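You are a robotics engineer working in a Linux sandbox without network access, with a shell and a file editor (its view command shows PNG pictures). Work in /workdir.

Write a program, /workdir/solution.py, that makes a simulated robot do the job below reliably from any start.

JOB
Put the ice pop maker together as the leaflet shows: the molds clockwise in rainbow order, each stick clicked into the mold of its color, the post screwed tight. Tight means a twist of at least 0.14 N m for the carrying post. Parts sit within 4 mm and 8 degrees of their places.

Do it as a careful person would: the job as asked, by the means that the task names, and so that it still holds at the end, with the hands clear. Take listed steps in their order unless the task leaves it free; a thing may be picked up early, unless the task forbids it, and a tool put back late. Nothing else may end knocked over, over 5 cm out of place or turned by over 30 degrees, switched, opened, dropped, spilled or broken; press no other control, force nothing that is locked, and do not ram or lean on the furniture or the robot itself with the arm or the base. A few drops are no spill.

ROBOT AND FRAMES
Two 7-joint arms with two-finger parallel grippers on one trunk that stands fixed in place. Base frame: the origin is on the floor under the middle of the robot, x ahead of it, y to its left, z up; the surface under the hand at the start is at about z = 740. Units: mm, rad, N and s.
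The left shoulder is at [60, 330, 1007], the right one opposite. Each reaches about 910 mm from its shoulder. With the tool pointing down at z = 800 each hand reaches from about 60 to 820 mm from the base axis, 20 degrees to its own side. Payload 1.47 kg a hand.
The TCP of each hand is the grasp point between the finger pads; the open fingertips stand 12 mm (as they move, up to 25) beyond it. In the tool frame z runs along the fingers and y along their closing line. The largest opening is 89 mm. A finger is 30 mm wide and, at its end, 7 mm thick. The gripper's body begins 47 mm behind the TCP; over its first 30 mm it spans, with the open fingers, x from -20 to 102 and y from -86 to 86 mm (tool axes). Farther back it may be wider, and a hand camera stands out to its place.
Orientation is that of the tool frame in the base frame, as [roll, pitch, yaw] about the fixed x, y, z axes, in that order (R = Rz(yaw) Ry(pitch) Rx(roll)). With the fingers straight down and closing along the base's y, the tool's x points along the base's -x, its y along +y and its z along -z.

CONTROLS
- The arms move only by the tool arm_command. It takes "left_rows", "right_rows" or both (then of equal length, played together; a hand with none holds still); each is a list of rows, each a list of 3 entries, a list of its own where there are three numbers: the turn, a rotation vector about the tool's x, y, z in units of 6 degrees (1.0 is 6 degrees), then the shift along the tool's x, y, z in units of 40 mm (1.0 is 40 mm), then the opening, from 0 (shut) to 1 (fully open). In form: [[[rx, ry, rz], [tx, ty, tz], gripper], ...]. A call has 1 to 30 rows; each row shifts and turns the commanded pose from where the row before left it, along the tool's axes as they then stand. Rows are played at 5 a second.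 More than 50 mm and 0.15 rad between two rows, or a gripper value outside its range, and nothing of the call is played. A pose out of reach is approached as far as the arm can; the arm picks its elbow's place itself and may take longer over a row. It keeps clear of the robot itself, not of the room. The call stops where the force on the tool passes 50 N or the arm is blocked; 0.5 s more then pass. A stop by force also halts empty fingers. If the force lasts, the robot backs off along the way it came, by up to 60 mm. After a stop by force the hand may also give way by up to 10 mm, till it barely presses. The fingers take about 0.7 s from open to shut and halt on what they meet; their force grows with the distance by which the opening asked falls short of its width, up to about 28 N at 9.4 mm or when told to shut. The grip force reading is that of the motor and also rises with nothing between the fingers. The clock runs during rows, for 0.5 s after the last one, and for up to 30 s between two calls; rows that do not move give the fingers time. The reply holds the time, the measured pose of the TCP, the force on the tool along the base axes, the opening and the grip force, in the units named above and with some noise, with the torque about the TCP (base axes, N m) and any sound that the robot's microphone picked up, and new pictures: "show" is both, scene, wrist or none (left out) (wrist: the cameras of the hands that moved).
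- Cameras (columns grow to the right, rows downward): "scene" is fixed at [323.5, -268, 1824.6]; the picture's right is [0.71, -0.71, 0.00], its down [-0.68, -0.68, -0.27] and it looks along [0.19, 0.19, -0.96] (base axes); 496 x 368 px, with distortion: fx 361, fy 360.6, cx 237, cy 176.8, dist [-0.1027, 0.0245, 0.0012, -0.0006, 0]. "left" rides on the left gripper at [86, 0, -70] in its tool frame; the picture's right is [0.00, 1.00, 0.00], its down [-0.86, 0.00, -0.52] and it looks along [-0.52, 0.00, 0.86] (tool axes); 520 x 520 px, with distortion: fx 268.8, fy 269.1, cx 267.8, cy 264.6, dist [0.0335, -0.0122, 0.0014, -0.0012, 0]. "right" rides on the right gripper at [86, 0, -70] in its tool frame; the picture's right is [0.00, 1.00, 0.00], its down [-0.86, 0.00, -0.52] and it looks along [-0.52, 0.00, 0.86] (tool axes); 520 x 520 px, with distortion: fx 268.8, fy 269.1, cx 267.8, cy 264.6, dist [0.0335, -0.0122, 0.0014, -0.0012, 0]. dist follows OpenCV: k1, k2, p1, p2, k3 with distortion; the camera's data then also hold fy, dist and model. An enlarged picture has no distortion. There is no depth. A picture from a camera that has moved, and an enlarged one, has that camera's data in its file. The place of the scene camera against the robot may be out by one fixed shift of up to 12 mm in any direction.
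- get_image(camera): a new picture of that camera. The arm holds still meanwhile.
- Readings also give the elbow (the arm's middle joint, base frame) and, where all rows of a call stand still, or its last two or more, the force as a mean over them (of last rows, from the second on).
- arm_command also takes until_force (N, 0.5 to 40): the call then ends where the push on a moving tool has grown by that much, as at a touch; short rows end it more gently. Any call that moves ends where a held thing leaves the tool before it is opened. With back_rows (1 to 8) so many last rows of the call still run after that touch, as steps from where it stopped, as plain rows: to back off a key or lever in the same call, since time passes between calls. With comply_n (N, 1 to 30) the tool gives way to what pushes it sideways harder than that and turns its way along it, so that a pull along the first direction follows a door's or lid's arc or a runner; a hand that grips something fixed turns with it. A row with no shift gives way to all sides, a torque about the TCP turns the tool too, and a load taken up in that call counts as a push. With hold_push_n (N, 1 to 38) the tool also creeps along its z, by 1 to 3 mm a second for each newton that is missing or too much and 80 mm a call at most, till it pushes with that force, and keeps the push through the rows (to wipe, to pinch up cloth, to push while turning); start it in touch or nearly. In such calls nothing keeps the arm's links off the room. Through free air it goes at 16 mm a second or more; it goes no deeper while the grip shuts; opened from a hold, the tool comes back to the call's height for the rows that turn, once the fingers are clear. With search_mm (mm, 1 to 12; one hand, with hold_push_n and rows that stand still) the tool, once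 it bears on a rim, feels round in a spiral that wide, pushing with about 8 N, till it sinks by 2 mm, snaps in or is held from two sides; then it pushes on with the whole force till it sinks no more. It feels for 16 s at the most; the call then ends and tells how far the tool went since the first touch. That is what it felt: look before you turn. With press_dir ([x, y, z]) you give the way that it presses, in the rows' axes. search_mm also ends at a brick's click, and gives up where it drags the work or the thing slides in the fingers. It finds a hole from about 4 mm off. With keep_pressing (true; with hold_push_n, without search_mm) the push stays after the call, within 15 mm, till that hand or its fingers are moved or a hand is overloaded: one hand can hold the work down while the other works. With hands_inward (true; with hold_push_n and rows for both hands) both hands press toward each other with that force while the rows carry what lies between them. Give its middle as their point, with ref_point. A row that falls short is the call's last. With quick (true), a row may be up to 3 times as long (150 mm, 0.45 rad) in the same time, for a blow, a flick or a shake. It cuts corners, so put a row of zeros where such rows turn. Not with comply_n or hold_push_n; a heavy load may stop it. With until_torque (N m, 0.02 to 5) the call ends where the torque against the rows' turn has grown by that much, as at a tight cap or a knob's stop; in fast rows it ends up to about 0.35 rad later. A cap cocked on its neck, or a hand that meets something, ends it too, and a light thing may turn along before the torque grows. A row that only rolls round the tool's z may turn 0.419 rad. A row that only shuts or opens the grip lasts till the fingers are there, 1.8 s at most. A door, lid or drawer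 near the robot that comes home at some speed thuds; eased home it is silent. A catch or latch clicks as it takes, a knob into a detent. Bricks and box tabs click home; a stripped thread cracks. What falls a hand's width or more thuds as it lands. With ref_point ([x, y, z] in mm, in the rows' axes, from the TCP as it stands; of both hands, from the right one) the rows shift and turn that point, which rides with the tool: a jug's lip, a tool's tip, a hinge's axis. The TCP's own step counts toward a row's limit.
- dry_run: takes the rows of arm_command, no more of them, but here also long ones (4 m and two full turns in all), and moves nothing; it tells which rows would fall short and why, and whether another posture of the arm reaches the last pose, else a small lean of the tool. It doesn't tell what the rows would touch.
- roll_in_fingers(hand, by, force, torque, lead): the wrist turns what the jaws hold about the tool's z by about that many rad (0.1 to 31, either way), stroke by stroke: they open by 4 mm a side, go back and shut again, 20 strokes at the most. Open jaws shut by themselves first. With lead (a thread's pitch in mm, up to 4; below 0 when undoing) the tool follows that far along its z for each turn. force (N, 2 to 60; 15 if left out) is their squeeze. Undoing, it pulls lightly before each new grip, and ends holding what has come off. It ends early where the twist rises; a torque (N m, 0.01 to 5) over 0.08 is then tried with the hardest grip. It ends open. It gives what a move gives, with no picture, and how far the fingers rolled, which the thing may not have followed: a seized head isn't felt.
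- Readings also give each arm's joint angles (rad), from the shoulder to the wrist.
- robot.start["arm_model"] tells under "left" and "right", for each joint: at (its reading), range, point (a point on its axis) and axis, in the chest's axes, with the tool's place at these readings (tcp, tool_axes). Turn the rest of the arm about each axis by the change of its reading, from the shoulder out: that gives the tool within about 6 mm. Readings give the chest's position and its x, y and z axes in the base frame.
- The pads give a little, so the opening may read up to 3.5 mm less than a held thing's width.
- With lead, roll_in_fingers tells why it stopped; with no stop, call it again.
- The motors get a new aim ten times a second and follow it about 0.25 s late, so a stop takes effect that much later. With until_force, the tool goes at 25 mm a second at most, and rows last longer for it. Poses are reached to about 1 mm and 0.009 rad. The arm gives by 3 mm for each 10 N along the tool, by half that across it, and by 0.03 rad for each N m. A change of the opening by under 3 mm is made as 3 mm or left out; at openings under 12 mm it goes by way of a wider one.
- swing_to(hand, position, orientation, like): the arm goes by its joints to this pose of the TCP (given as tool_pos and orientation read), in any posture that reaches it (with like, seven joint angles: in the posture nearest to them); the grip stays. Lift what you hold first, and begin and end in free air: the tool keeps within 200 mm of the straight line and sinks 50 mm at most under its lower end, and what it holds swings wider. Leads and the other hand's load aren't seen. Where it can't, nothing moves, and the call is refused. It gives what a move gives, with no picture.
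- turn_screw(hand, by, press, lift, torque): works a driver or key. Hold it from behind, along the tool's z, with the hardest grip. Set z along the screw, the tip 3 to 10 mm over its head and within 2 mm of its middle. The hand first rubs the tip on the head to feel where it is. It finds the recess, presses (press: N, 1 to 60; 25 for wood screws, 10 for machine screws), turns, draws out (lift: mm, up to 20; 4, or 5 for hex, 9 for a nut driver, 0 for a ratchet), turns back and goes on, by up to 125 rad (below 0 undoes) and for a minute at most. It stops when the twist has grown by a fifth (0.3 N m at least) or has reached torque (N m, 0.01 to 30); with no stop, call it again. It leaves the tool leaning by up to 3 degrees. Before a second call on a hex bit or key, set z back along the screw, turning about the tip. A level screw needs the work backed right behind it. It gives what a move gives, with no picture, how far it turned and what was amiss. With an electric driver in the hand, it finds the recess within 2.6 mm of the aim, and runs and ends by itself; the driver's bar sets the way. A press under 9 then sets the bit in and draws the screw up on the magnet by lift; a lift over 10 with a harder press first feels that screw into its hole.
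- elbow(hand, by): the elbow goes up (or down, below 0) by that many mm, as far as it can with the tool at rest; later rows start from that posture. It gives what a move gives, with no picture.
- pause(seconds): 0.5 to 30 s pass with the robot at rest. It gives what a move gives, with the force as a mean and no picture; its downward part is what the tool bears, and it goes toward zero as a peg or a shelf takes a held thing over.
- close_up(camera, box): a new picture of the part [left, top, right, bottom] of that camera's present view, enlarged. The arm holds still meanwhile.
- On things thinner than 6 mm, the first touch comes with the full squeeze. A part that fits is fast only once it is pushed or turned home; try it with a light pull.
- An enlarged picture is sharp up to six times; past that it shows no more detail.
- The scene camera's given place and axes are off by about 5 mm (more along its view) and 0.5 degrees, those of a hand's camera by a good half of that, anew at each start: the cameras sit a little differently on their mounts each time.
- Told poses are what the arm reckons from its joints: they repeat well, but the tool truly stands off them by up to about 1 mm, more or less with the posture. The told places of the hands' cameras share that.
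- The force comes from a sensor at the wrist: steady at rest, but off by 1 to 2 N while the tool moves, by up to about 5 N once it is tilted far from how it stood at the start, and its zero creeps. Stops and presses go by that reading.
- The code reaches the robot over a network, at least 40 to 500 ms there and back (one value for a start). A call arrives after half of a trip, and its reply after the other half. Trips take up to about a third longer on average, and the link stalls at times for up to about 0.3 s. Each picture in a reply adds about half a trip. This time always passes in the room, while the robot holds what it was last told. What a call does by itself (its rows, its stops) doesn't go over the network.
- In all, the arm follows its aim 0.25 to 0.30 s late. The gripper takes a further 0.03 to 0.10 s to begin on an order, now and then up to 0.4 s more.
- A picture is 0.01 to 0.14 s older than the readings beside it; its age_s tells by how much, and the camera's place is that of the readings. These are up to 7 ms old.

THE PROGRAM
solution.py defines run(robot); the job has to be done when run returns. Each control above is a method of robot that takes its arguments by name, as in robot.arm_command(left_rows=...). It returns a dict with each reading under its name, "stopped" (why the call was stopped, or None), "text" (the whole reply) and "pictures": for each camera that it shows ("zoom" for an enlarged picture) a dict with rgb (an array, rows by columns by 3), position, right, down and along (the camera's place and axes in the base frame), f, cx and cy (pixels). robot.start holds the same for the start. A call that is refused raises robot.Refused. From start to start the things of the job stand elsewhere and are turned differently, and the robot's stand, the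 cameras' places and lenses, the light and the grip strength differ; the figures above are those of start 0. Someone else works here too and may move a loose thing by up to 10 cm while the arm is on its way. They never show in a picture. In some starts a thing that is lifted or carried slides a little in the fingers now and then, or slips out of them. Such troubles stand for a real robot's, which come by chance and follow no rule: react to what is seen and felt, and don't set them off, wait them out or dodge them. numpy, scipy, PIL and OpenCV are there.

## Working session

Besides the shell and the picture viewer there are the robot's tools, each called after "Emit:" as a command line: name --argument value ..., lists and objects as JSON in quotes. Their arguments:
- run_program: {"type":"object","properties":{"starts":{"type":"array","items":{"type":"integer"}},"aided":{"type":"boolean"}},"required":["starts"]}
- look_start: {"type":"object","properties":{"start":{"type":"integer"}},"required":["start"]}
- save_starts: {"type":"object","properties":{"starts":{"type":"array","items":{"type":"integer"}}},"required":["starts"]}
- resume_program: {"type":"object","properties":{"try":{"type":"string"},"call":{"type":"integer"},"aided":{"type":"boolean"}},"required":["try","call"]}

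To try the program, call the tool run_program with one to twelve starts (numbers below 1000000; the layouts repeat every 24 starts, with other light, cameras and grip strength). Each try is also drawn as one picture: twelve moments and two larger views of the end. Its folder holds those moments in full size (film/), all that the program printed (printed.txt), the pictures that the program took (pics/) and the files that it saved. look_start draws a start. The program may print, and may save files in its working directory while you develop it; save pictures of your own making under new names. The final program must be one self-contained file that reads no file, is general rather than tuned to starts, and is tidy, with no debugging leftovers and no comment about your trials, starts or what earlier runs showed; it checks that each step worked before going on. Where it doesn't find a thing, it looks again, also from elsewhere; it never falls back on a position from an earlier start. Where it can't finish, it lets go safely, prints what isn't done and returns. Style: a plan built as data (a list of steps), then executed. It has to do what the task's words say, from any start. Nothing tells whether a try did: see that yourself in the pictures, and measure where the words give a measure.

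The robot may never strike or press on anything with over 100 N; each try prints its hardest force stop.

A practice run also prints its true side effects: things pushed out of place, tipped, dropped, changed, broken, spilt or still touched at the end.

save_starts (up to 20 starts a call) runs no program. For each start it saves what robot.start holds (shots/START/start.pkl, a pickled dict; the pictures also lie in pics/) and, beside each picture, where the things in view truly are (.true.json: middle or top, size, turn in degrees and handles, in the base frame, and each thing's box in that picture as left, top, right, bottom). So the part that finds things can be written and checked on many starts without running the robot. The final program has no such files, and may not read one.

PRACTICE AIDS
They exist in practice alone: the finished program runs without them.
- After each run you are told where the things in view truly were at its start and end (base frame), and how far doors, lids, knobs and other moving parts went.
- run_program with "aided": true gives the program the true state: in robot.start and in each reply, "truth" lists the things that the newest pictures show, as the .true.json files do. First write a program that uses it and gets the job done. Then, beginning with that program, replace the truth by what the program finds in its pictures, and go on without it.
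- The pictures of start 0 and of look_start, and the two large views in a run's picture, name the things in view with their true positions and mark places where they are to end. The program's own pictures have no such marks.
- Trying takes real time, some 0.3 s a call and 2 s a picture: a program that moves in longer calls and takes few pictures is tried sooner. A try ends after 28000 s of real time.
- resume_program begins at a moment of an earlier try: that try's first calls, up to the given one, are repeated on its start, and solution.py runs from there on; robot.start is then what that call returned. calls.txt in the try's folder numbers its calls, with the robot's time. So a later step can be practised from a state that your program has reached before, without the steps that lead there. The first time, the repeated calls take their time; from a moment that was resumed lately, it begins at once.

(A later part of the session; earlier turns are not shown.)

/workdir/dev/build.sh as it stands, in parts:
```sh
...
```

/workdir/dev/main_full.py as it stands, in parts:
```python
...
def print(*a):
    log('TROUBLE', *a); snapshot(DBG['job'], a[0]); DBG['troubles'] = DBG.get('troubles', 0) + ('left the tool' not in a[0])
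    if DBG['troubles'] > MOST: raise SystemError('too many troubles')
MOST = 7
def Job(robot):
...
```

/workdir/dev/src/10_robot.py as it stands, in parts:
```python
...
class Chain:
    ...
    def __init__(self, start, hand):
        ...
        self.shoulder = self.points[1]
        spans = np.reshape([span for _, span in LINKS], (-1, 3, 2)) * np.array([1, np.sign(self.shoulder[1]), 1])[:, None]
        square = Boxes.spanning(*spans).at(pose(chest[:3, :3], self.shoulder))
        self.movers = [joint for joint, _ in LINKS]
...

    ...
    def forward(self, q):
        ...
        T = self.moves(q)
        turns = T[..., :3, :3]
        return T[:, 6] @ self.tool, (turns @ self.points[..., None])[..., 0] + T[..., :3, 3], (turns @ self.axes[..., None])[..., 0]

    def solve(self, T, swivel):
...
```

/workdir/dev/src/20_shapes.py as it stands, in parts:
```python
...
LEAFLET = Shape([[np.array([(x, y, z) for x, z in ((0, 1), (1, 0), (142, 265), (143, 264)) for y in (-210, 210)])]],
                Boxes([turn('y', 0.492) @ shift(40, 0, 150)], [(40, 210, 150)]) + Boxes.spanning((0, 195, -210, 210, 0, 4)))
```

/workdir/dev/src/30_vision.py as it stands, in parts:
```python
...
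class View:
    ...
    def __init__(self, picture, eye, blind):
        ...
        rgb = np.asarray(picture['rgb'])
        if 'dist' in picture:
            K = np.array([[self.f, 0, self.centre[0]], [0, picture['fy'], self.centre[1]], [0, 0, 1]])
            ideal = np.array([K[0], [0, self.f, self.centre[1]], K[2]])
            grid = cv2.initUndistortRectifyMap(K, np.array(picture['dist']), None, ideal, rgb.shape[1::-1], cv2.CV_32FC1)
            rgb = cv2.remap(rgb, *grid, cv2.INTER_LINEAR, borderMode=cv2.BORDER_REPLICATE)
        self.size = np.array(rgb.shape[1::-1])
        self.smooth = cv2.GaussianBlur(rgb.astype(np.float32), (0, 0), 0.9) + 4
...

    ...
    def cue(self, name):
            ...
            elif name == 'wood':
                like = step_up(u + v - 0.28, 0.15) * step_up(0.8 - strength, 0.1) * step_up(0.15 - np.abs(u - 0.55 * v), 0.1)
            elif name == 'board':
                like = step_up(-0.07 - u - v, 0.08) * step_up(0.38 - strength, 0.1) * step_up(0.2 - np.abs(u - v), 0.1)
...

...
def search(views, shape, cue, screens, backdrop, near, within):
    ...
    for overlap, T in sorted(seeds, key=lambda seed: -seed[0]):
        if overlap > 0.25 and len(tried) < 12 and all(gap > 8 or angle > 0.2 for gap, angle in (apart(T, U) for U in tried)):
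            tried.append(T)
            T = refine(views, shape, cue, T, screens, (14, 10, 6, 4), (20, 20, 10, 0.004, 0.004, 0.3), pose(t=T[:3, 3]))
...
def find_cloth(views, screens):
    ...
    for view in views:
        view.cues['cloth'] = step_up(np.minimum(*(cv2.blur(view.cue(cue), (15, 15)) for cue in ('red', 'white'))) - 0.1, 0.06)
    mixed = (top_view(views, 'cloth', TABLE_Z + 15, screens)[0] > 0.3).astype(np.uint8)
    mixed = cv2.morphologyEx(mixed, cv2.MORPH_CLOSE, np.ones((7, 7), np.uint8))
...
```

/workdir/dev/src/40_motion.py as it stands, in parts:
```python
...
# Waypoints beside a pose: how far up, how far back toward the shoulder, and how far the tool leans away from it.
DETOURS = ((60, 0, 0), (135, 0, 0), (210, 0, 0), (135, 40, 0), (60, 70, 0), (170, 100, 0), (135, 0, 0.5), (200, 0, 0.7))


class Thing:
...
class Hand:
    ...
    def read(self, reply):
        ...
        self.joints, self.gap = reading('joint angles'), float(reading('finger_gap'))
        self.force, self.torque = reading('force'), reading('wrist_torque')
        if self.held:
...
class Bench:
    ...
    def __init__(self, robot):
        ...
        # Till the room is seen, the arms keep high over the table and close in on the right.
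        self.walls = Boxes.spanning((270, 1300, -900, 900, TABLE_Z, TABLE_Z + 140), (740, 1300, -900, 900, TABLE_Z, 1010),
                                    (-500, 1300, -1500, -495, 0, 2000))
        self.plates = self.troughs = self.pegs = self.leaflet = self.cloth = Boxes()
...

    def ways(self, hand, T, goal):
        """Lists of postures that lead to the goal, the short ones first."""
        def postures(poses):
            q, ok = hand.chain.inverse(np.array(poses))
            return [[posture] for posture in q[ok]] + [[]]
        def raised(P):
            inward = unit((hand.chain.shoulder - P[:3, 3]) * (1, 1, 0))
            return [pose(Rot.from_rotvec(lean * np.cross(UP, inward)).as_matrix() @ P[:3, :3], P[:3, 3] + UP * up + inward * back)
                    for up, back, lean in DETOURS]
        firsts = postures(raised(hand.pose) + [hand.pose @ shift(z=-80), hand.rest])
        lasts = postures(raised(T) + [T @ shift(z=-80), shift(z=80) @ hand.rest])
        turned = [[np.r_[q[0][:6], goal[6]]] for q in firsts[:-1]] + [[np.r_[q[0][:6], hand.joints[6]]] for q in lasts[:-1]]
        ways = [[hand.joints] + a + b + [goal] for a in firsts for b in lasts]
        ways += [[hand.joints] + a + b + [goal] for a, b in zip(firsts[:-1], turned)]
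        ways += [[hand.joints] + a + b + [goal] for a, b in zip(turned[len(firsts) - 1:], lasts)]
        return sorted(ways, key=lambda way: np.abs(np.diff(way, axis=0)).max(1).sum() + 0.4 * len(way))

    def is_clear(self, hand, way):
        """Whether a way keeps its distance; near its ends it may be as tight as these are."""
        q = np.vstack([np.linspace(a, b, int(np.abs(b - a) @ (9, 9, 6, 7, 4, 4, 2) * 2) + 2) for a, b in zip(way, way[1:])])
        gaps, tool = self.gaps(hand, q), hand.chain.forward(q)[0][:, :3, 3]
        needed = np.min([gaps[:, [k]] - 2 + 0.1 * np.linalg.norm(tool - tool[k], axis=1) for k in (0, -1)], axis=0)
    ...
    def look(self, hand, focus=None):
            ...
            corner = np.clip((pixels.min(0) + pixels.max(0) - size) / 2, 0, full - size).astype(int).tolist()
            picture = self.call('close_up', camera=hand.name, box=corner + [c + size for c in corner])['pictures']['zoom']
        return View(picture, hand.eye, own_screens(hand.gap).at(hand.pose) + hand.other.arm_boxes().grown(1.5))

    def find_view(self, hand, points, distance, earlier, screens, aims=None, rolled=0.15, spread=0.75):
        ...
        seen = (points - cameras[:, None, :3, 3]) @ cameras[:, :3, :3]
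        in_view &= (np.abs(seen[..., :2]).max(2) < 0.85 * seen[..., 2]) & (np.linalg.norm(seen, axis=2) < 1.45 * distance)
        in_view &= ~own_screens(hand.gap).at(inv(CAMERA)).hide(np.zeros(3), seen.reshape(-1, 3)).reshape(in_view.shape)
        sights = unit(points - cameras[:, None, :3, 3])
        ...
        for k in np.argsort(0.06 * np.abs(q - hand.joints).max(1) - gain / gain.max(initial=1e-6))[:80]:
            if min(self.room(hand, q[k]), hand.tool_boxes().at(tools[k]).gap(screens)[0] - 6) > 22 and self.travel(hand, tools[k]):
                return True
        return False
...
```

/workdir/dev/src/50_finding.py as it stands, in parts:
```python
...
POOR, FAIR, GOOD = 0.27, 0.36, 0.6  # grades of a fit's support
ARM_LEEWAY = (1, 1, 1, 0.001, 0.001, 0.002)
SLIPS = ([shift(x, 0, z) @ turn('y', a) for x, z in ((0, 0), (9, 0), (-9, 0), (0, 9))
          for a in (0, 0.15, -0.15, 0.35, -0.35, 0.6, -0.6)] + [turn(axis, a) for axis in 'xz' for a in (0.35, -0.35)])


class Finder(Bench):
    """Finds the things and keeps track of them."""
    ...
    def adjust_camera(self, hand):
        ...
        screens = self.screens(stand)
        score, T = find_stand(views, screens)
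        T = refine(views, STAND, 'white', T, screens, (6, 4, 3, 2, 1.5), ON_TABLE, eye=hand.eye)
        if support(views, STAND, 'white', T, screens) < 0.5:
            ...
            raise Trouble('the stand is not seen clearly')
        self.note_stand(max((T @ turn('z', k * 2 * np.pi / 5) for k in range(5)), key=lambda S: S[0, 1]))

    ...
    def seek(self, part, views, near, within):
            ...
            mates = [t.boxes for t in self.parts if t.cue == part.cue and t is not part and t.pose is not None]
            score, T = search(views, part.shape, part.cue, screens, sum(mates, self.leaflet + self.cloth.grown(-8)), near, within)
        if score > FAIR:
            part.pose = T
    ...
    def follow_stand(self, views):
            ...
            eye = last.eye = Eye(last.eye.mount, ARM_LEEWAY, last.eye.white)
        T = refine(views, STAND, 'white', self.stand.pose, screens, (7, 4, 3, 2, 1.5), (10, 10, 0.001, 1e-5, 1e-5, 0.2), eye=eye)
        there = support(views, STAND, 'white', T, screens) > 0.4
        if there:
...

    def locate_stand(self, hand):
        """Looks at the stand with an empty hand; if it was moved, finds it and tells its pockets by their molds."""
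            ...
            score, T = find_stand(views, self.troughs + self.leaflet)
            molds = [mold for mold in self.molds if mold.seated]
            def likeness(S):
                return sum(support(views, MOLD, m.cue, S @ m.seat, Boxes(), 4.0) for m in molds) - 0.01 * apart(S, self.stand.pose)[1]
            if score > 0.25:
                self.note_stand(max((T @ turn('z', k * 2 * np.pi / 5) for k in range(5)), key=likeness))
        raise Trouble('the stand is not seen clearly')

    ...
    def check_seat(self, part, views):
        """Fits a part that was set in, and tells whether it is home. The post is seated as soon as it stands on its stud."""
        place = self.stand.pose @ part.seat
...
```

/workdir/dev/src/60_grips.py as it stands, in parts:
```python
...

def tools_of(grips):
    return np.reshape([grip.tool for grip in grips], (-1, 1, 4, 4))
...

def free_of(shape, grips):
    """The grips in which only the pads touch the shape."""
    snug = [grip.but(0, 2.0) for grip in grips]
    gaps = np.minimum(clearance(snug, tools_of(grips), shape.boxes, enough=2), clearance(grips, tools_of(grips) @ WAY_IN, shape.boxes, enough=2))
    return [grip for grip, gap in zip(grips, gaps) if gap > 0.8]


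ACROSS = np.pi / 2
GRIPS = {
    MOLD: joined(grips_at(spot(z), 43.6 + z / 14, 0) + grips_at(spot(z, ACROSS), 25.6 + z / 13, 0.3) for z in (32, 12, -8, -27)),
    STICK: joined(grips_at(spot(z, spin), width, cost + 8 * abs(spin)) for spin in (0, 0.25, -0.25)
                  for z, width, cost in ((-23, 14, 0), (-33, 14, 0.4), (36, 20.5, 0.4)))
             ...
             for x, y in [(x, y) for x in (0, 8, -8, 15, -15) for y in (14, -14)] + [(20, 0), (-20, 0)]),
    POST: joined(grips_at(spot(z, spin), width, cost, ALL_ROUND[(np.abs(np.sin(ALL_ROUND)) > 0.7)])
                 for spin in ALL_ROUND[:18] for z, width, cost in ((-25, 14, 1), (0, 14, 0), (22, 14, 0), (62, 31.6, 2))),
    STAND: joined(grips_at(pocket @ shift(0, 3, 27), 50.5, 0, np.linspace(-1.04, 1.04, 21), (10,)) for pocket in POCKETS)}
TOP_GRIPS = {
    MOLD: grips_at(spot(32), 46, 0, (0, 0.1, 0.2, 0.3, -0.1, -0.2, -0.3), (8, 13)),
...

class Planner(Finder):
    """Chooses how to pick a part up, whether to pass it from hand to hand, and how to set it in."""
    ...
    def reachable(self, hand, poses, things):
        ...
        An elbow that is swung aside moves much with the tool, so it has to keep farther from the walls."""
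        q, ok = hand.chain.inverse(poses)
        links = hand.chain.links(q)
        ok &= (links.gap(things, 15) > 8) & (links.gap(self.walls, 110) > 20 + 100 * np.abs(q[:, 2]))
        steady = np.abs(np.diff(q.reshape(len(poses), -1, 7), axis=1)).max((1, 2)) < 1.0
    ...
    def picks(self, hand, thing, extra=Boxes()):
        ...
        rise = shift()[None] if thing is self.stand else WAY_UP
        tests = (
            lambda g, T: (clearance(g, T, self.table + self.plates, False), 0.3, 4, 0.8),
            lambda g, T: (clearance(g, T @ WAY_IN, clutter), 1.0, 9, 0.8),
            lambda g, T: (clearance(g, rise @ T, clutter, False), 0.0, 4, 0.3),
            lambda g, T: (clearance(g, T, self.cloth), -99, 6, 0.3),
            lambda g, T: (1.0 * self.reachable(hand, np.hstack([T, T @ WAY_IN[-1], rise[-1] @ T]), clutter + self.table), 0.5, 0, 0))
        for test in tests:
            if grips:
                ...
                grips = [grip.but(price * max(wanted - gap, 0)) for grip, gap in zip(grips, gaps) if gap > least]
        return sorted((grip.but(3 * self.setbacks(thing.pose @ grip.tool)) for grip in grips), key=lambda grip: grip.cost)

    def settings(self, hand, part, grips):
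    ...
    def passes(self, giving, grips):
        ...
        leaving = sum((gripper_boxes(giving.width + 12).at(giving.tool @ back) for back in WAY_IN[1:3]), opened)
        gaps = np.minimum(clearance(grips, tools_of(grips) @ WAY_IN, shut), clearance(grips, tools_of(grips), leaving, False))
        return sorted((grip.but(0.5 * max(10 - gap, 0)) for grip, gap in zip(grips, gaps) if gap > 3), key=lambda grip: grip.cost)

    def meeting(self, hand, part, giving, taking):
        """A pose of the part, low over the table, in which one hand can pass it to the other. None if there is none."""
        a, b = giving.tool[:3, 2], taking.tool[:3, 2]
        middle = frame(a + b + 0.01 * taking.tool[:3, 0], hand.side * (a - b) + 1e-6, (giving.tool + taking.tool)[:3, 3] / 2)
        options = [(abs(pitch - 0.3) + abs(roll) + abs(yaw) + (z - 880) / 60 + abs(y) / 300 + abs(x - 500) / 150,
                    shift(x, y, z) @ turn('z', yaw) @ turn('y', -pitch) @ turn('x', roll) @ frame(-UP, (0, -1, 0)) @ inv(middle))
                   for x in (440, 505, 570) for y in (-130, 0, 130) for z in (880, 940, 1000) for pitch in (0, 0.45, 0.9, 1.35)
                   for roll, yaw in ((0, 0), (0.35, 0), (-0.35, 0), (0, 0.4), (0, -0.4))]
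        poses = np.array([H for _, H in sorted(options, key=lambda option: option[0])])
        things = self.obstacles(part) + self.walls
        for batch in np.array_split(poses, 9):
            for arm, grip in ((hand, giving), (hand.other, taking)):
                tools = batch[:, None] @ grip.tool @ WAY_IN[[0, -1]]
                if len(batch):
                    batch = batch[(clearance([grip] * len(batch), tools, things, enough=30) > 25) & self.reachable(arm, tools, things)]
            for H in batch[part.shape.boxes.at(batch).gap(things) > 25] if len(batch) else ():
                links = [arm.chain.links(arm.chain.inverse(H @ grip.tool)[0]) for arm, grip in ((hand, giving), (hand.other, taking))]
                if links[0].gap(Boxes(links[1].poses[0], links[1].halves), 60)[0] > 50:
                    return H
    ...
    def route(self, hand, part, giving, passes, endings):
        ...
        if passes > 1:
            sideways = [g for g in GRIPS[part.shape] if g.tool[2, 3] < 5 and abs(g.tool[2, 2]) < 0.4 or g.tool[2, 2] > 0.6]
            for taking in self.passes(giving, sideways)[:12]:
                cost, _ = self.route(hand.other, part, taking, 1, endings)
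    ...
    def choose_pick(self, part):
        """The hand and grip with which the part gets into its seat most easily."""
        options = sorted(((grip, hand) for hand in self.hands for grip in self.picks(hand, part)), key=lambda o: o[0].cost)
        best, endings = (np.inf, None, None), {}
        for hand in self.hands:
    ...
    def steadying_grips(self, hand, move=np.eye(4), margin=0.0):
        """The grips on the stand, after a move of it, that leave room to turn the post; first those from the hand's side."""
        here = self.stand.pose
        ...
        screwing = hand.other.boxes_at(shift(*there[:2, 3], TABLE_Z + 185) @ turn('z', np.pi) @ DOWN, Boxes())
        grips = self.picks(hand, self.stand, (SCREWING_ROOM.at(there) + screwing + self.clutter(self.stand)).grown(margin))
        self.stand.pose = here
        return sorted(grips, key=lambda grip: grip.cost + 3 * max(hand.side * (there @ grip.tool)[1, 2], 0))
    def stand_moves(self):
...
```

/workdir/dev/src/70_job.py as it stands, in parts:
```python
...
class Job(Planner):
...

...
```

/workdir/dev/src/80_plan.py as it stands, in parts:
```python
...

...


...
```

```bash
cd /workdir && cp -r dev/src dev/bak/src027 && cat > dev/same.py <<'EOF'
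exec(open('dev/ld.py').read())
import hashlib
def hh(*a): return hashlib.md5(np.concatenate([np.round(np.ravel(x),3)+0.0 for x in a]).tobytes()).hexdigest()[:8]
print([ (len(g),hh([x.tool for x in g],[x.cost for x in g])) for g in GRIPS.values()], hh(LEAFLET.boxes.poses))
b=load('025_start2'); V=[b.view(i) for i in range(8)]
for t in b.parts: t.pose=b.d['views'][24]['things'][t.name]
b.note_stand(b.d['views'][33]['things']['stand'])
for h in b.hands: h.joints=h.chain.inverse(h.rest)[0][0]; h.pose=h.rest
print(hh(b.stand_moves()), [len(b.steadying_grips(h)) for h in b.hands], hh(find_cloth(V,b.leaflet).poses), hh(V[0].cue('wood')))
for p in (b.molds[2],b.sticks[1],b.sticks[3]):
    h,g=b.choose_pick(p); c,(t,Hm)=b.route(h,p,g,2,{}); print(p.name,h.name,hh(g.tool,t.tool,Hm,[c]))
print(b.seek(b.sticks[0],V,b.sticks[0].pose[:3,3],300),hh(b.sticks[0].pose))
h.held,h.grip,h.width,h.gap=p,g.tool,g.width,g.width; print(hh(b.free_spots(h)))
T=b.left.rest@shift(100,200,100); W=b.ways(b.left,T,b.left.chain.inverse(T)[0][0]); print(len(W),hh(np.vstack([np.vstack(w) for w in W])),sum(b.is_clear(b.left,w) for w in W[:10]))
EOF
python3 dev/same.py > v/before.txt; cat v/before.txt
cat > dev/e1.py <<'EOF'
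exec(open('dev/ed.py').read())
sub(R,'''        spans = np.reshape([span for _, span in LINKS], (-1, 3, 2)) * np.array([1, np.sign(self.shoulder[1]), 1])[:, None]
''','''        outward = np.sign(self.shoulder[1])
        spans = np.array([span for _, span in LINKS]) * (1, 1, outward, outward, 1, 1)
''')
sub(R,'''        turns = T[..., :3, :3]
        return T[:, 6] @ self.tool, (turns @ self.points[..., None])[..., 0] + T[..., :3, 3], (turns @ self.axes[..., None])[..., 0]
''','''        points, axes = ((T[..., :3, :3] @ vectors[..., None])[..., 0] for vectors in (self.points, self.axes))
        return T[:, 6] @ self.tool, points + T[..., :3, 3], axes
''')
sub(S,'''[(40, 210, 150)]) + Boxes.spanning((0, 195, -210, 210, 0, 4)))''','''[(40, 210, 150)])
                + Boxes.spanning((0, 195, -210, 210, 0, 4)))''')
sub(V,'''        if 'dist' in picture:
''','''        size = rgb.shape[1::-1]
        if 'dist' in picture:
''')
sub(V,"None, ideal, rgb.shape[1::-1], cv2.CV_32FC1)","None, ideal, size, cv2.CV_32FC1)")
sub(V,"self.size = np.array(rgb.shape[1::-1])","self.size = np.array(size)")
sub(V,'''                like = step_up(u + v - 0.28, 0.15) * step_up(0.8 - strength, 0.1) * step_up(0.15 - np.abs(u - 0.55 * v), 0.1)
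''','''                brown = step_up(u + v - 0.28, 0.15) * step_up(0.15 - np.abs(u - 0.55 * v), 0.1)
                like = brown * step_up(0.8 - strength, 0.1)
''')
sub(V,'''        if overlap > 0.25 and len(tried) < 12 and all(gap > 8 or angle > 0.2 for gap, angle in (apart(T, U) for U in tried)):
''','''        new = all(distance > 8 or angle > 0.2 for distance, angle in (apart(T, U) for U in tried))
        if overlap > 0.25 and len(tried) < 12 and new:
''')
sub(V,'''        view.cues['cloth'] = step_up(np.minimum(*(cv2.blur(view.cue(cue), (15, 15)) for cue in ('red', 'white'))) - 0.1, 0.06)
''','''        red, white = (cv2.blur(view.cue(cue), (15, 15)) for cue in ('red', 'white'))
        view.cues['cloth'] = step_up(np.minimum(red, white) - 0.1, 0.06)
''')
sub(M,'''TABLE_Z + 140), (740, 1300, -900, 900, TABLE_Z, 1010),
                                    (-500, 1300, -1500, -495, 0, 2000))''','''TABLE_Z + 140),
                                    (740, 1300, -900, 900, TABLE_Z, 1010), (-500, 1300, -1500, -495, 0, 2000))''')
method(M,'ways','''
    def ways(self, hand, T, goal):
        """Lists of postures that lead to the goal, the short ones first."""
        def postures(poses):
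            q, ok = hand.chain.inverse(np.array(poses))
            return [[posture] for posture in q[ok]]

        def beside(P):
            inward = unit((hand.chain.shoulder - P[:3, 3]) * (1, 1, 0))
            return [pose(Rot.from_rotvec(lean * np.cross(UP, inward)).as_matrix() @ P[:3, :3],
                         P[:3, 3] + UP * up + inward * back) for up, back, lean in DETOURS] + [P @ shift(z=-80)]
        firsts, lasts = postures(beside(hand.pose) + [hand.rest]), postures(beside(T) + [shift(z=80) @ hand.rest])
        middles = [a + b for a in firsts + [[]] for b in lasts + [[]]]
        middles += [[q, np.r_[q[:6], goal[6]]] for q, in firsts] + [[np.r_[q[:6], hand.joints[6]], q] for q, in lasts]
        ways = [[hand.joints] + middle + [goal] for middle in middles]
        return sorted(ways, key=lambda way: np.abs(np.diff(way, axis=0)).max(1).sum() + 0.4 * len(way))
''')
sub(M,'''        q = np.vstack([np.linspace(a, b, int(np.abs(b - a) @ (9, 9, 6, 7, 4, 4, 2) * 2) + 2) for a, b in zip(way, way[1:])])
''','''        q = np.vstack([np.linspace(a, b, int(np.abs(b - a) @ STEPS_PER_RAD) + 2) for a, b in zip(way, way[1:])])
''')
sub(M,'''(135, 0, 0.5), (200, 0, 0.7))
''','''(135, 0, 0.5), (200, 0, 0.7))
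STEPS_PER_RAD = (18, 18, 12, 14, 8, 8, 4)  # how finely a way is checked, for each joint
''')
sub(M,'''            picture = self.call('close_up', camera=hand.name, box=corner + [c + size for c in corner])['pictures']['zoom']
''','''            box = corner + [c + size for c in corner]
            picture = self.call('close_up', camera=hand.name, box=box)['pictures']['zoom']
''')
sub(M,'''        in_view &= (np.abs(seen[..., :2]).max(2) < 0.85 * seen[..., 2]) & (np.linalg.norm(seen, axis=2) < 1.45 * distance)
''','''        in_view &= np.abs(seen[..., :2]).max(2) < 0.85 * seen[..., 2]
        in_view &= np.linalg.norm(seen, axis=2) < 1.45 * distance
''')
sub(M,'''            if min(self.room(hand, q[k]), hand.tool_boxes().at(tools[k]).gap(screens)[0] - 6) > 22 and self.travel(hand, tools[k]):
''','''            roomy = self.room(hand, q[k]) > 22 and hand.tool_boxes().at(tools[k]).gap(screens)[0] > 28
            if roomy and self.travel(hand, tools[k]):
''')
sub(F,'''            score, T = search(views, part.shape, part.cue, screens, sum(mates, self.leaflet + self.cloth.grown(-8)), near, within)
''','''            backdrop = sum(mates, self.leaflet + self.cloth.grown(-8))
            score, T = search(views, part.shape, part.cue, screens, backdrop, near, within)
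''')
sub(F,'''        T = refine(views, STAND, 'white', self.stand.pose, screens, (7, 4, 3, 2, 1.5), (10, 10, 0.001, 1e-5, 1e-5, 0.2), eye=eye)
''','''        T = refine(views, STAND, 'white', self.stand.pose, screens, (7, 4, 3, 2, 1.5), STAND_LEEWAY, eye=eye)
''')
sub(F,'''ARM_LEEWAY = (1, 1, 1, 0.001, 0.001, 0.002)
''','''ARM_LEEWAY = (1, 1, 1, 0.001, 0.001, 0.002)
STAND_LEEWAY = (10, 10, 0.001, 1e-5, 1e-5, 0.2)
''')
sub(F,'''            molds = [mold for mold in self.molds if mold.seated]
            def likeness(S):
                return sum(support(views, MOLD, m.cue, S @ m.seat, Boxes(), 4.0) for m in molds) - 0.01 * apart(S, self.stand.pose)[1]
            if score > 0.25:
                self.note_stand(max((T @ turn('z', k * 2 * np.pi / 5) for k in range(5)), key=likeness))
''','''            if score > 0.25:
                self.note_stand(max(fifths(T), key=lambda S: self.likeness(S, views)))
''')
sub(F,'''    def locate_stand(self, hand):''','''    def likeness(self, S, views):
        """How well the colours of the molds that are in bear out a pose of the stand; the less it is turned the better."""
        molds = sum(support(views, MOLD, mold.cue, S @ mold.seat, Boxes(), 4.0) for mold in self.molds if mold.seated)
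        return molds - 0.01 * apart(S, self.stand.pose)[1]

    def locate_stand(self, hand):''')
sub(F,'''bear out a pose of the stand; the less it is turned the better."""''','''bear out a pose of the stand; a small turn counts more."""''')
sub(F,'''max((T @ turn('z', k * 2 * np.pi / 5) for k in range(5)), key=lambda S: S[0, 1])''','''max(fifths(T), key=lambda S: S[0, 1])''')
sub(F,'''class Finder(Bench):''','''def fifths(T):
    """The five poses in which the empty stand looks the same."""
    return [T @ turn('z', k * 2 * np.pi / 5) for k in range(5)]


class Finder(Bench):''')
sub(F,'''"""Fits a part that was set in, and tells whether it is home. The post is seated as soon as it stands on its stud."""''','''"""Fits a part that was set in, and tells whether it is home. The post is seated once it is on its stud."""''')
function(G,'free_of','''
def free_of(shape, grips):
    """The grips in which only the pads touch the shape."""
    snug = clearance([grip.but(0, 2.0) for grip in grips], tools_of(grips), shape.boxes, enough=2)
    coming = clearance(grips, tools_of(grips) @ WAY_IN, shape.boxes, enough=2)
    return [grip for grip, gap in zip(grips, np.minimum(snug, coming)) if gap > 0.8]
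''')
sub(G,'''25.6 + z / 13, 0.3) for z in (32, 12, -8, -27)),''','''25.6 + z / 13, 0.3)
                 for z in (32, 12, -8, -27)),''')
sub(G,'''ALL_ROUND[(np.abs(np.sin(ALL_ROUND)) > 0.7)])
                 for spin in ALL_ROUND[:18] for z, width, cost in''','''ALL_ROUND[np.abs(np.sin(ALL_ROUND)) > 0.7]) for spin in ALL_ROUND[:18]
                 for z, width, cost in''')
sub(G,'''np.linspace(-1.04, 1.04, 21), (10,)) for pocket in POCKETS)}''','''np.linspace(-1.04, 1.04, 21), (10,))
                  for pocket in POCKETS)}''')
sub(G,'''def tools_of(grips):''','''def by_cost(grips):
    return sorted(grips, key=lambda grip: grip.cost)


def tools_of(grips):''')
sub(G,'''        tests = (
''','''        # Each test gives the gaps, the least gap that will do, the gap that is wanted, and the price of a mm less.
        tests = (
''')
sub(G,'''            lambda g, T: (clearance(g, T, self.cloth), -99, 6, 0.3),
            lambda g, T: (1.0 * self.reachable(hand, np.hstack([T, T @ WAY_IN[-1], rise[-1] @ T]), clutter + self.table), 0.5, 0, 0))
''','''            lambda g, T: (clearance(g, T, self.cloth), -np.inf, 6, 0.3))
''')
sub(G,'''        return sorted((grip.but(3 * self.setbacks(thing.pose @ grip.tool)) for grip in grips), key=lambda grip: grip.cost)
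''','''        T = thing.pose @ tools_of(grips)
        ok = self.reachable(hand, np.hstack([T, T @ WAY_IN[-1], rise[-1] @ T]), clutter + self.table)
        return by_cost(grip.but(3 * self.setbacks(thing.pose @ grip.tool)) for grip in itertools.compress(grips, ok))

    def all_picks(self, hands, thing):
        """The picks of all these hands as (grip, hand), the best first."""
        return sorted(((grip, hand) for hand in hands for grip in self.picks(hand, thing)), key=lambda o: o[0].cost)
''')
sub(G,'''        q, ok = hand.chain.inverse(poses)
        links = hand.chain.links(q)
''','''        if not len(poses):
            return np.zeros(0, bool)
        q, ok = hand.chain.inverse(poses)
        links = hand.chain.links(q)
''')
sub(G,'''        gaps = np.minimum(clearance(grips, tools_of(grips) @ WAY_IN, shut), clearance(grips, tools_of(grips), leaving, False))
        return sorted((grip.but(0.5 * max(10 - gap, 0)) for grip, gap in zip(grips, gaps) if gap > 3), key=lambda grip: grip.cost)
''','''        tools = tools_of(grips)
        gaps = np.minimum(clearance(grips, tools @ WAY_IN, shut), clearance(grips, tools, leaving, False))
        return by_cost(grip.but(0.5 * max(10 - gap, 0)) for grip, gap in zip(grips, gaps) if gap > 3)
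''')
method(G,'meeting','''
    def meeting(self, hand, part, giving, taking):
        """A pose of the part, low over the table, in which one hand can pass it to the other. None if there is none."""
        a, b = giving.tool[:3, 2], taking.tool[:3, 2]
        centre = (giving.tool + taking.tool)[:3, 3] / 2
        middle = frame(a + b + 0.01 * taking.tool[:3, 0], hand.side * (a - b) + 1e-6, centre)
        things, holds = self.obstacles(part) + self.walls, ((hand, giving), (hand.other, taking))
        for batch in np.array_split(MEETING_PLACES @ inv(middle), 9):
            for arm, grip in holds:
                tools = batch[:, None] @ grip.tool @ WAY_IN[[0, -1]]
                roomy = clearance([grip] * len(batch), tools, things, enough=30) > 25
                batch = batch[roomy & self.reachable(arm, tools, things)]
            for H in batch[part.shape.boxes.at(batch).gap(things) > 25]:
                one, other = (arm.chain.links(arm.chain.inverse(H @ grip.tool)[0]) for arm, grip in holds)
                if one.gap(Boxes(other.poses[0], other.halves), 60)[0] > 50:
                    return H
        return None
''')
sub(G,'''class Planner(Finder):''','''def meeting_places():
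    """Poses for the middle between two hands that meet, the handiest first."""
    spots = itertools.product((440, 505, 570), (-130, 0, 130), (880, 940, 1000), (0, 0.45, 0.9, 1.35))
    options = [(abs(pitch - 0.3) + abs(roll) + abs(yaw) + (z - 880) / 60 + abs(y) / 300 + abs(x - 500) / 150,
                shift(x, y, z) @ turn('z', yaw) @ turn('y', -pitch) @ turn('x', roll) @ frame(-UP, (0, -1, 0)))
               for x, y, z, pitch in spots for roll, yaw in ((0, 0), (0.35, 0), (-0.35, 0), (0, 0.4), (0, -0.4))]
    return np.array([H for _, H in sorted(options, key=lambda option: option[0])])


MEETING_PLACES = meeting_places()


class Planner(Finder):''')
sub(G,'''            sideways = [g for g in GRIPS[part.shape] if g.tool[2, 3] < 5 and abs(g.tool[2, 2]) < 0.4 or g.tool[2, 2] > 0.6]
            for taking in self.passes(giving, sideways)[:12]:''','''            low = [g for g in GRIPS[part.shape] if g.tool[2, 3] < 5 and abs(g.tool[2, 2]) < 0.4 or g.tool[2, 2] > 0.6]
            for taking in self.passes(giving, low)[:12]:''')
sub(G,'''        options = sorted(((grip, hand) for hand in self.hands for grip in self.picks(hand, part)), key=lambda o: o[0].cost)
''','''        options = self.all_picks(self.hands, part)
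''')
sub(G,'''"""The grips on the stand, after a move of it, that leave room to turn the post; first those from the hand's side."""''','''"""The grips on the stand, after a move of it, that leave room to turn the post; first from the hand's side."""''')
sub(G,'''        grips = self.picks(hand, self.stand, (SCREWING_ROOM.at(there) + screwing + self.clutter(self.stand)).grown(margin))
''','''        taken = SCREWING_ROOM.at(there) + screwing + self.clutter(self.stand)
        grips = self.picks(hand, self.stand, taken.grown(margin))
''')
sub(G,'''        shifts = np.array([np.eye(4)] + [shift(x - here[0, 3], y) for x in range(430, 680, 20) for y in range(-120, 121, 15)])
''','''        grid = itertools.product(range(430, 680, 20), range(-120, 121, 15))
        shifts = np.array([np.eye(4)] + [shift(x - here[0, 3], y) for x, y in grid])
''')
sub(G,'''        missed = sum((~hand.chain.inverse(shifts[:, None] @ here @ work)[1]).reshape(len(shifts), -1).sum(1) for hand in self.hands)
''','''        tools = shifts[:, None] @ here @ work
        missed = sum((~hand.chain.inverse(tools)[1]).reshape(len(shifts), -1).sum(1) for hand in self.hands)
''')
sub(G,'''        costs = 2 * missed + near_edge + 1.5 * (lengths > 0) + lengths / 150 + (60 - body.at(shifts).gap(things, 60)) / 30
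''','''        crowded = (60 - body.at(shifts).gap(things, 60)) / 30
        costs = 2 * missed + near_edge + 1.5 * (lengths > 0) + lengths / 150 + crowded
''')
sub(G,'''        return tools[self.reachable(hand, np.hstack([tools, shift(z=60) @ tools, tools @ WAY_IN[-1]]), things), 0] if len(tools) else tools
''','''        return tools[self.reachable(hand, np.hstack([tools, shift(z=60) @ tools, tools @ WAY_IN[-1]]), things), 0]
''')
sub(J,'''"""Looks whether a thing is where it was seen; if the camera is too low or blocked to tell, it is taken to be."""''','''"""Looks whether a thing is where it was seen; where the camera is too low or blocked, it is taken to be."""''')
sub(J,'''        options = sorted(((grip, hand) for hand in free for grip in self.picks(hand, handle)), key=lambda o: o[0].cost)[:40]
''','''        options = self.all_picks(free, handle)[:40]
''')
sub(J,'''                if np.allclose(move, np.eye(4)) or any(self.slide_stand(hand, handle, grip, move) for grip, hand in options):
''','''                stays = np.allclose(move, np.eye(4))
                if stays or any(self.slide_stand(hand, handle, grip, move) for grip, hand in options):
''')
sub(J,'''        path = np.array([between(handle.pose @ grip.tool, move @ handle.pose @ grip.tool, share) for share in np.linspace(0, 1, 8)])
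''','''        tool, waiting = handle.pose @ grip.tool, hand.other.boxes_at(hand.other.rest)
        path = np.array([between(tool, move @ tool, share) for share in np.linspace(0, 1, 8)])
''')
sub(J,"things + hand.other.boxes_at(hand.other.rest))[0]:","things + waiting)[0]:")
sub(J,'''        for _, spin in self.settings(hand, part, [Grip(hand.grip, hand.width)]):
            if self.travel(hand, shift(z=HOVER[part.shape]) @ self.stand.pose @ part.seat @ turn('z', spin) @ hand.grip):
''','''        above = shift(z=HOVER[part.shape]) @ self.stand.pose @ part.seat
        for _, spin in self.settings(hand, part, [Grip(hand.grip, hand.width)]):
            if self.travel(hand, above @ turn('z', spin) @ hand.grip):
''')
sub(J,'''        if hand.other.held or self.find_view(hand.other, points, 260, [self.look(hand)], screens, rolled=0, spread=1.35):
            return [hand, hand.other]
''','''        other = hand.other
        if other.held or self.find_view(other, points, 260, [self.look(hand)], screens, rolled=0, spread=1.35):
            return [hand, other]
''')
sub(J,'''            stopped = self.call('roll_in_fingers', hand=hand.name, by=STROKE, lead=THREAD_PITCH, torque=TIGHT)['stopped']
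            hand.opening = hand.gap
            if stopped:
                tight = 'torque asked' in stopped
''','''            reply = self.call('roll_in_fingers', hand=hand.name, by=STROKE, lead=THREAD_PITCH, torque=TIGHT)
            hand.opening = hand.gap
            if reply['stopped']:
                tight = 'torque asked' in reply['stopped']
''')
sub(J,'''            if self.snaps > snaps or hand.force[2] > CLICK_FORCE or self.glide(hand, shift(z=-depth) @ touch, 3, still=1)['stopped']:
                break
''','''            if self.snaps > snaps or hand.force[2] > CLICK_FORCE:
                break
            if self.glide(hand, shift(z=-depth) @ touch, 3, still=1)['stopped']:
                break
''')
EOF
python3 dev/e1.py && python3 dev/same.py > v/after.txt; diff v/before.txt v/after.txt && echo SAME; awk 'length>120 {print FILENAME":"FNR": "length}' dev/src/*.py
cat > dev/unused.py <<'EOF'
import ast,glob,collections
src=''.join(open(f).read() for f in sorted(glob.glob('dev/src/*.py'))); t=ast.parse(src)
loads=collections.Counter(n.id for n in ast.walk(t) if isinstance(n,ast.Name) and isinstance(n.ctx,ast.Load))
loads+=collections.Counter(n.attr for n in ast.walk(t) if isinstance(n,ast.Attribute) and isinstance(n.ctx,ast.Load))
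for n in ast.walk(t):
    name=n.id if isinstance(n,ast.Name) and isinstance(n.ctx,ast.Store) else n.attr if isinstance(n,ast.Attribute) and isinstance(n.ctx,ast.Store) else n.name if isinstance(n,(ast.FunctionDef,ast.ClassDef)) else None
    if name and not loads[name] and not name.startswith('_'): print('unused',name,n.lineno)
for f in ast.walk(t):
    if isinstance(f,ast.FunctionDef):
        L={n.id for n in ast.walk(f) if isinstance(n,ast.Name) and isinstance(n.ctx,ast.Load)}
        S={n.id for n in ast.walk(f) if isinstance(n,ast.Name) and isinstance(n.ctx,ast.Store)}|{a.arg for a in f.args.args}
        if S-L-{'_','self'}: print('local',f.name,S-L-{'_','self'})
EOF
python3 dev/unused.py
```

```text
[(2266, '8efc865d'), (4326, '3fa10a48'), (5708, 'd4631506'), (130, '40033931')] 280d91d6
d744b869 [4, 0] f9090f42 b9f9c336
yellow mold left 891b5da0
orange stick right 00d6606a
green stick right 090cd0ee
True db41554e
ea857242
141 8f96b0a0 10
SAME
dev/src/60_grips.py:72: 124
unused run 1936
unused torque 802
local adjust_camera {'score'}
```

```bash
cd /workdir && cat > dev/e1.py <<'EOF'
exec(open('dev/ed.py').read())
sub(M,"self.force, self.torque = reading('force'), reading('wrist_torque')","self.force = reading('force')")
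sub(F,'''        score, T = find_stand(views, screens)
        T = refine(''','''        _, T = find_stand(views, screens)
        T = refine(''')
sub(G,'''    POST: joined(grips_at(spot(z, spin), width, cost, ALL_ROUND[np.abs(np.sin(ALL_ROUND)) > 0.7]) for spin in ALL_ROUND[:18]
''','''    POST: joined(grips_at(spot(z, spin), width, cost, FROM_THE_SIDE) for spin in ALL_ROUND[:18]
''')
sub(G,'''ACROSS = np.pi / 2
''','''ACROSS = np.pi / 2
FROM_THE_SIDE = ALL_ROUND[np.abs(np.sin(ALL_ROUND)) > 0.7]
''')
function(P,'attempt','''
def attempt(job, title, skill, *arguments):
    """Tries a step a few times, and tells whether it worked."""
    mishaps = Trouble, job.robot.Refused, ValueError  # the last comes of a picture with nothing to fit
    for count in range(1, TRIES + 1):
        try:
            skill(*arguments)
            return True
        except mishaps as trouble:
            print(f'{title}: {trouble}')
        for _ in range(3):
            try:
                job.recover(unload=count % 2 == 0)
                break
            except mishaps as trouble:
                print(f'getting the hands free: {trouble}')
    return False
''')
sub('/workdir/dev/main_full.py',"    log('TROUBLE', *a);","    if isinstance(__import__('sys').exc_info()[1], ValueError): log('CRASH', traceback.format_exc()[-1200:])\n    log('TROUBLE', *a);")
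sub('/workdir/dev/main_full.py',"MOST = 7","MOST = 14")
EOF
python3 dev/e1.py && python3 dev/same.py > v/after.txt; diff v/before.txt v/after.txt && echo SAME; grep -h -c -E "left the tool|slipped" runs/0{16,18,19,24,25,27}_*/log.txt | tr '\n' ' '; grep -E "left the tool|slipped" runs/0{16,18,19,24,25,27}_*/log.txt | cut -c1-150 | head; dev/build.sh dev/main_full.py; cp -r dev/src dev/bak/src028
```

```text
SAME
0 0 0 0 0 0 2 0 0 0 0 2 0 0 0 0 0 2 0 0 0 2 0 0 0 0 0 0 0 0 0 runs/016_start8/log.txt:[ 866 #434] stopped swing_to stopped (right hand): the held thing left the tool; the commanded pose is now the measured one
runs/016_start8/log.txt:[ 866 #434] TROUBLE put the blue mold in its pocket: the right arm was stopped: stopped (right hand): the held thing left the 
runs/019_start15/log.txt:[ 386 #138] stopped arm_command stopped in row 5 (left hand): the held thing left the tool; the commanded pose is now the mea
runs/019_start15/log.txt:[ 386 #138] TROUBLE put the red mold in its pocket: the red mold slipped out of the left hand
runs/019_start21/log.txt:[ 896 #417] stopped swing_to stopped (right hand): the held thing left the tool; the commanded pose is now the measured one
runs/019_start21/log.txt:[ 896 #417] TROUBLE click the yellow stick into its mold: the right arm was stopped: stopped (right hand): the held thing lef
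runs/024_start22/log.txt:[ 532 #200] stopped swing_to stopped (left hand): the held thing left the tool; the commanded pose is now the measured one
runs/024_start22/log.txt:[ 532 #200] TROUBLE put the red mold in its pocket: the left arm was stopped: stopped (left hand): the held thing left the to
2079 solution.py
```

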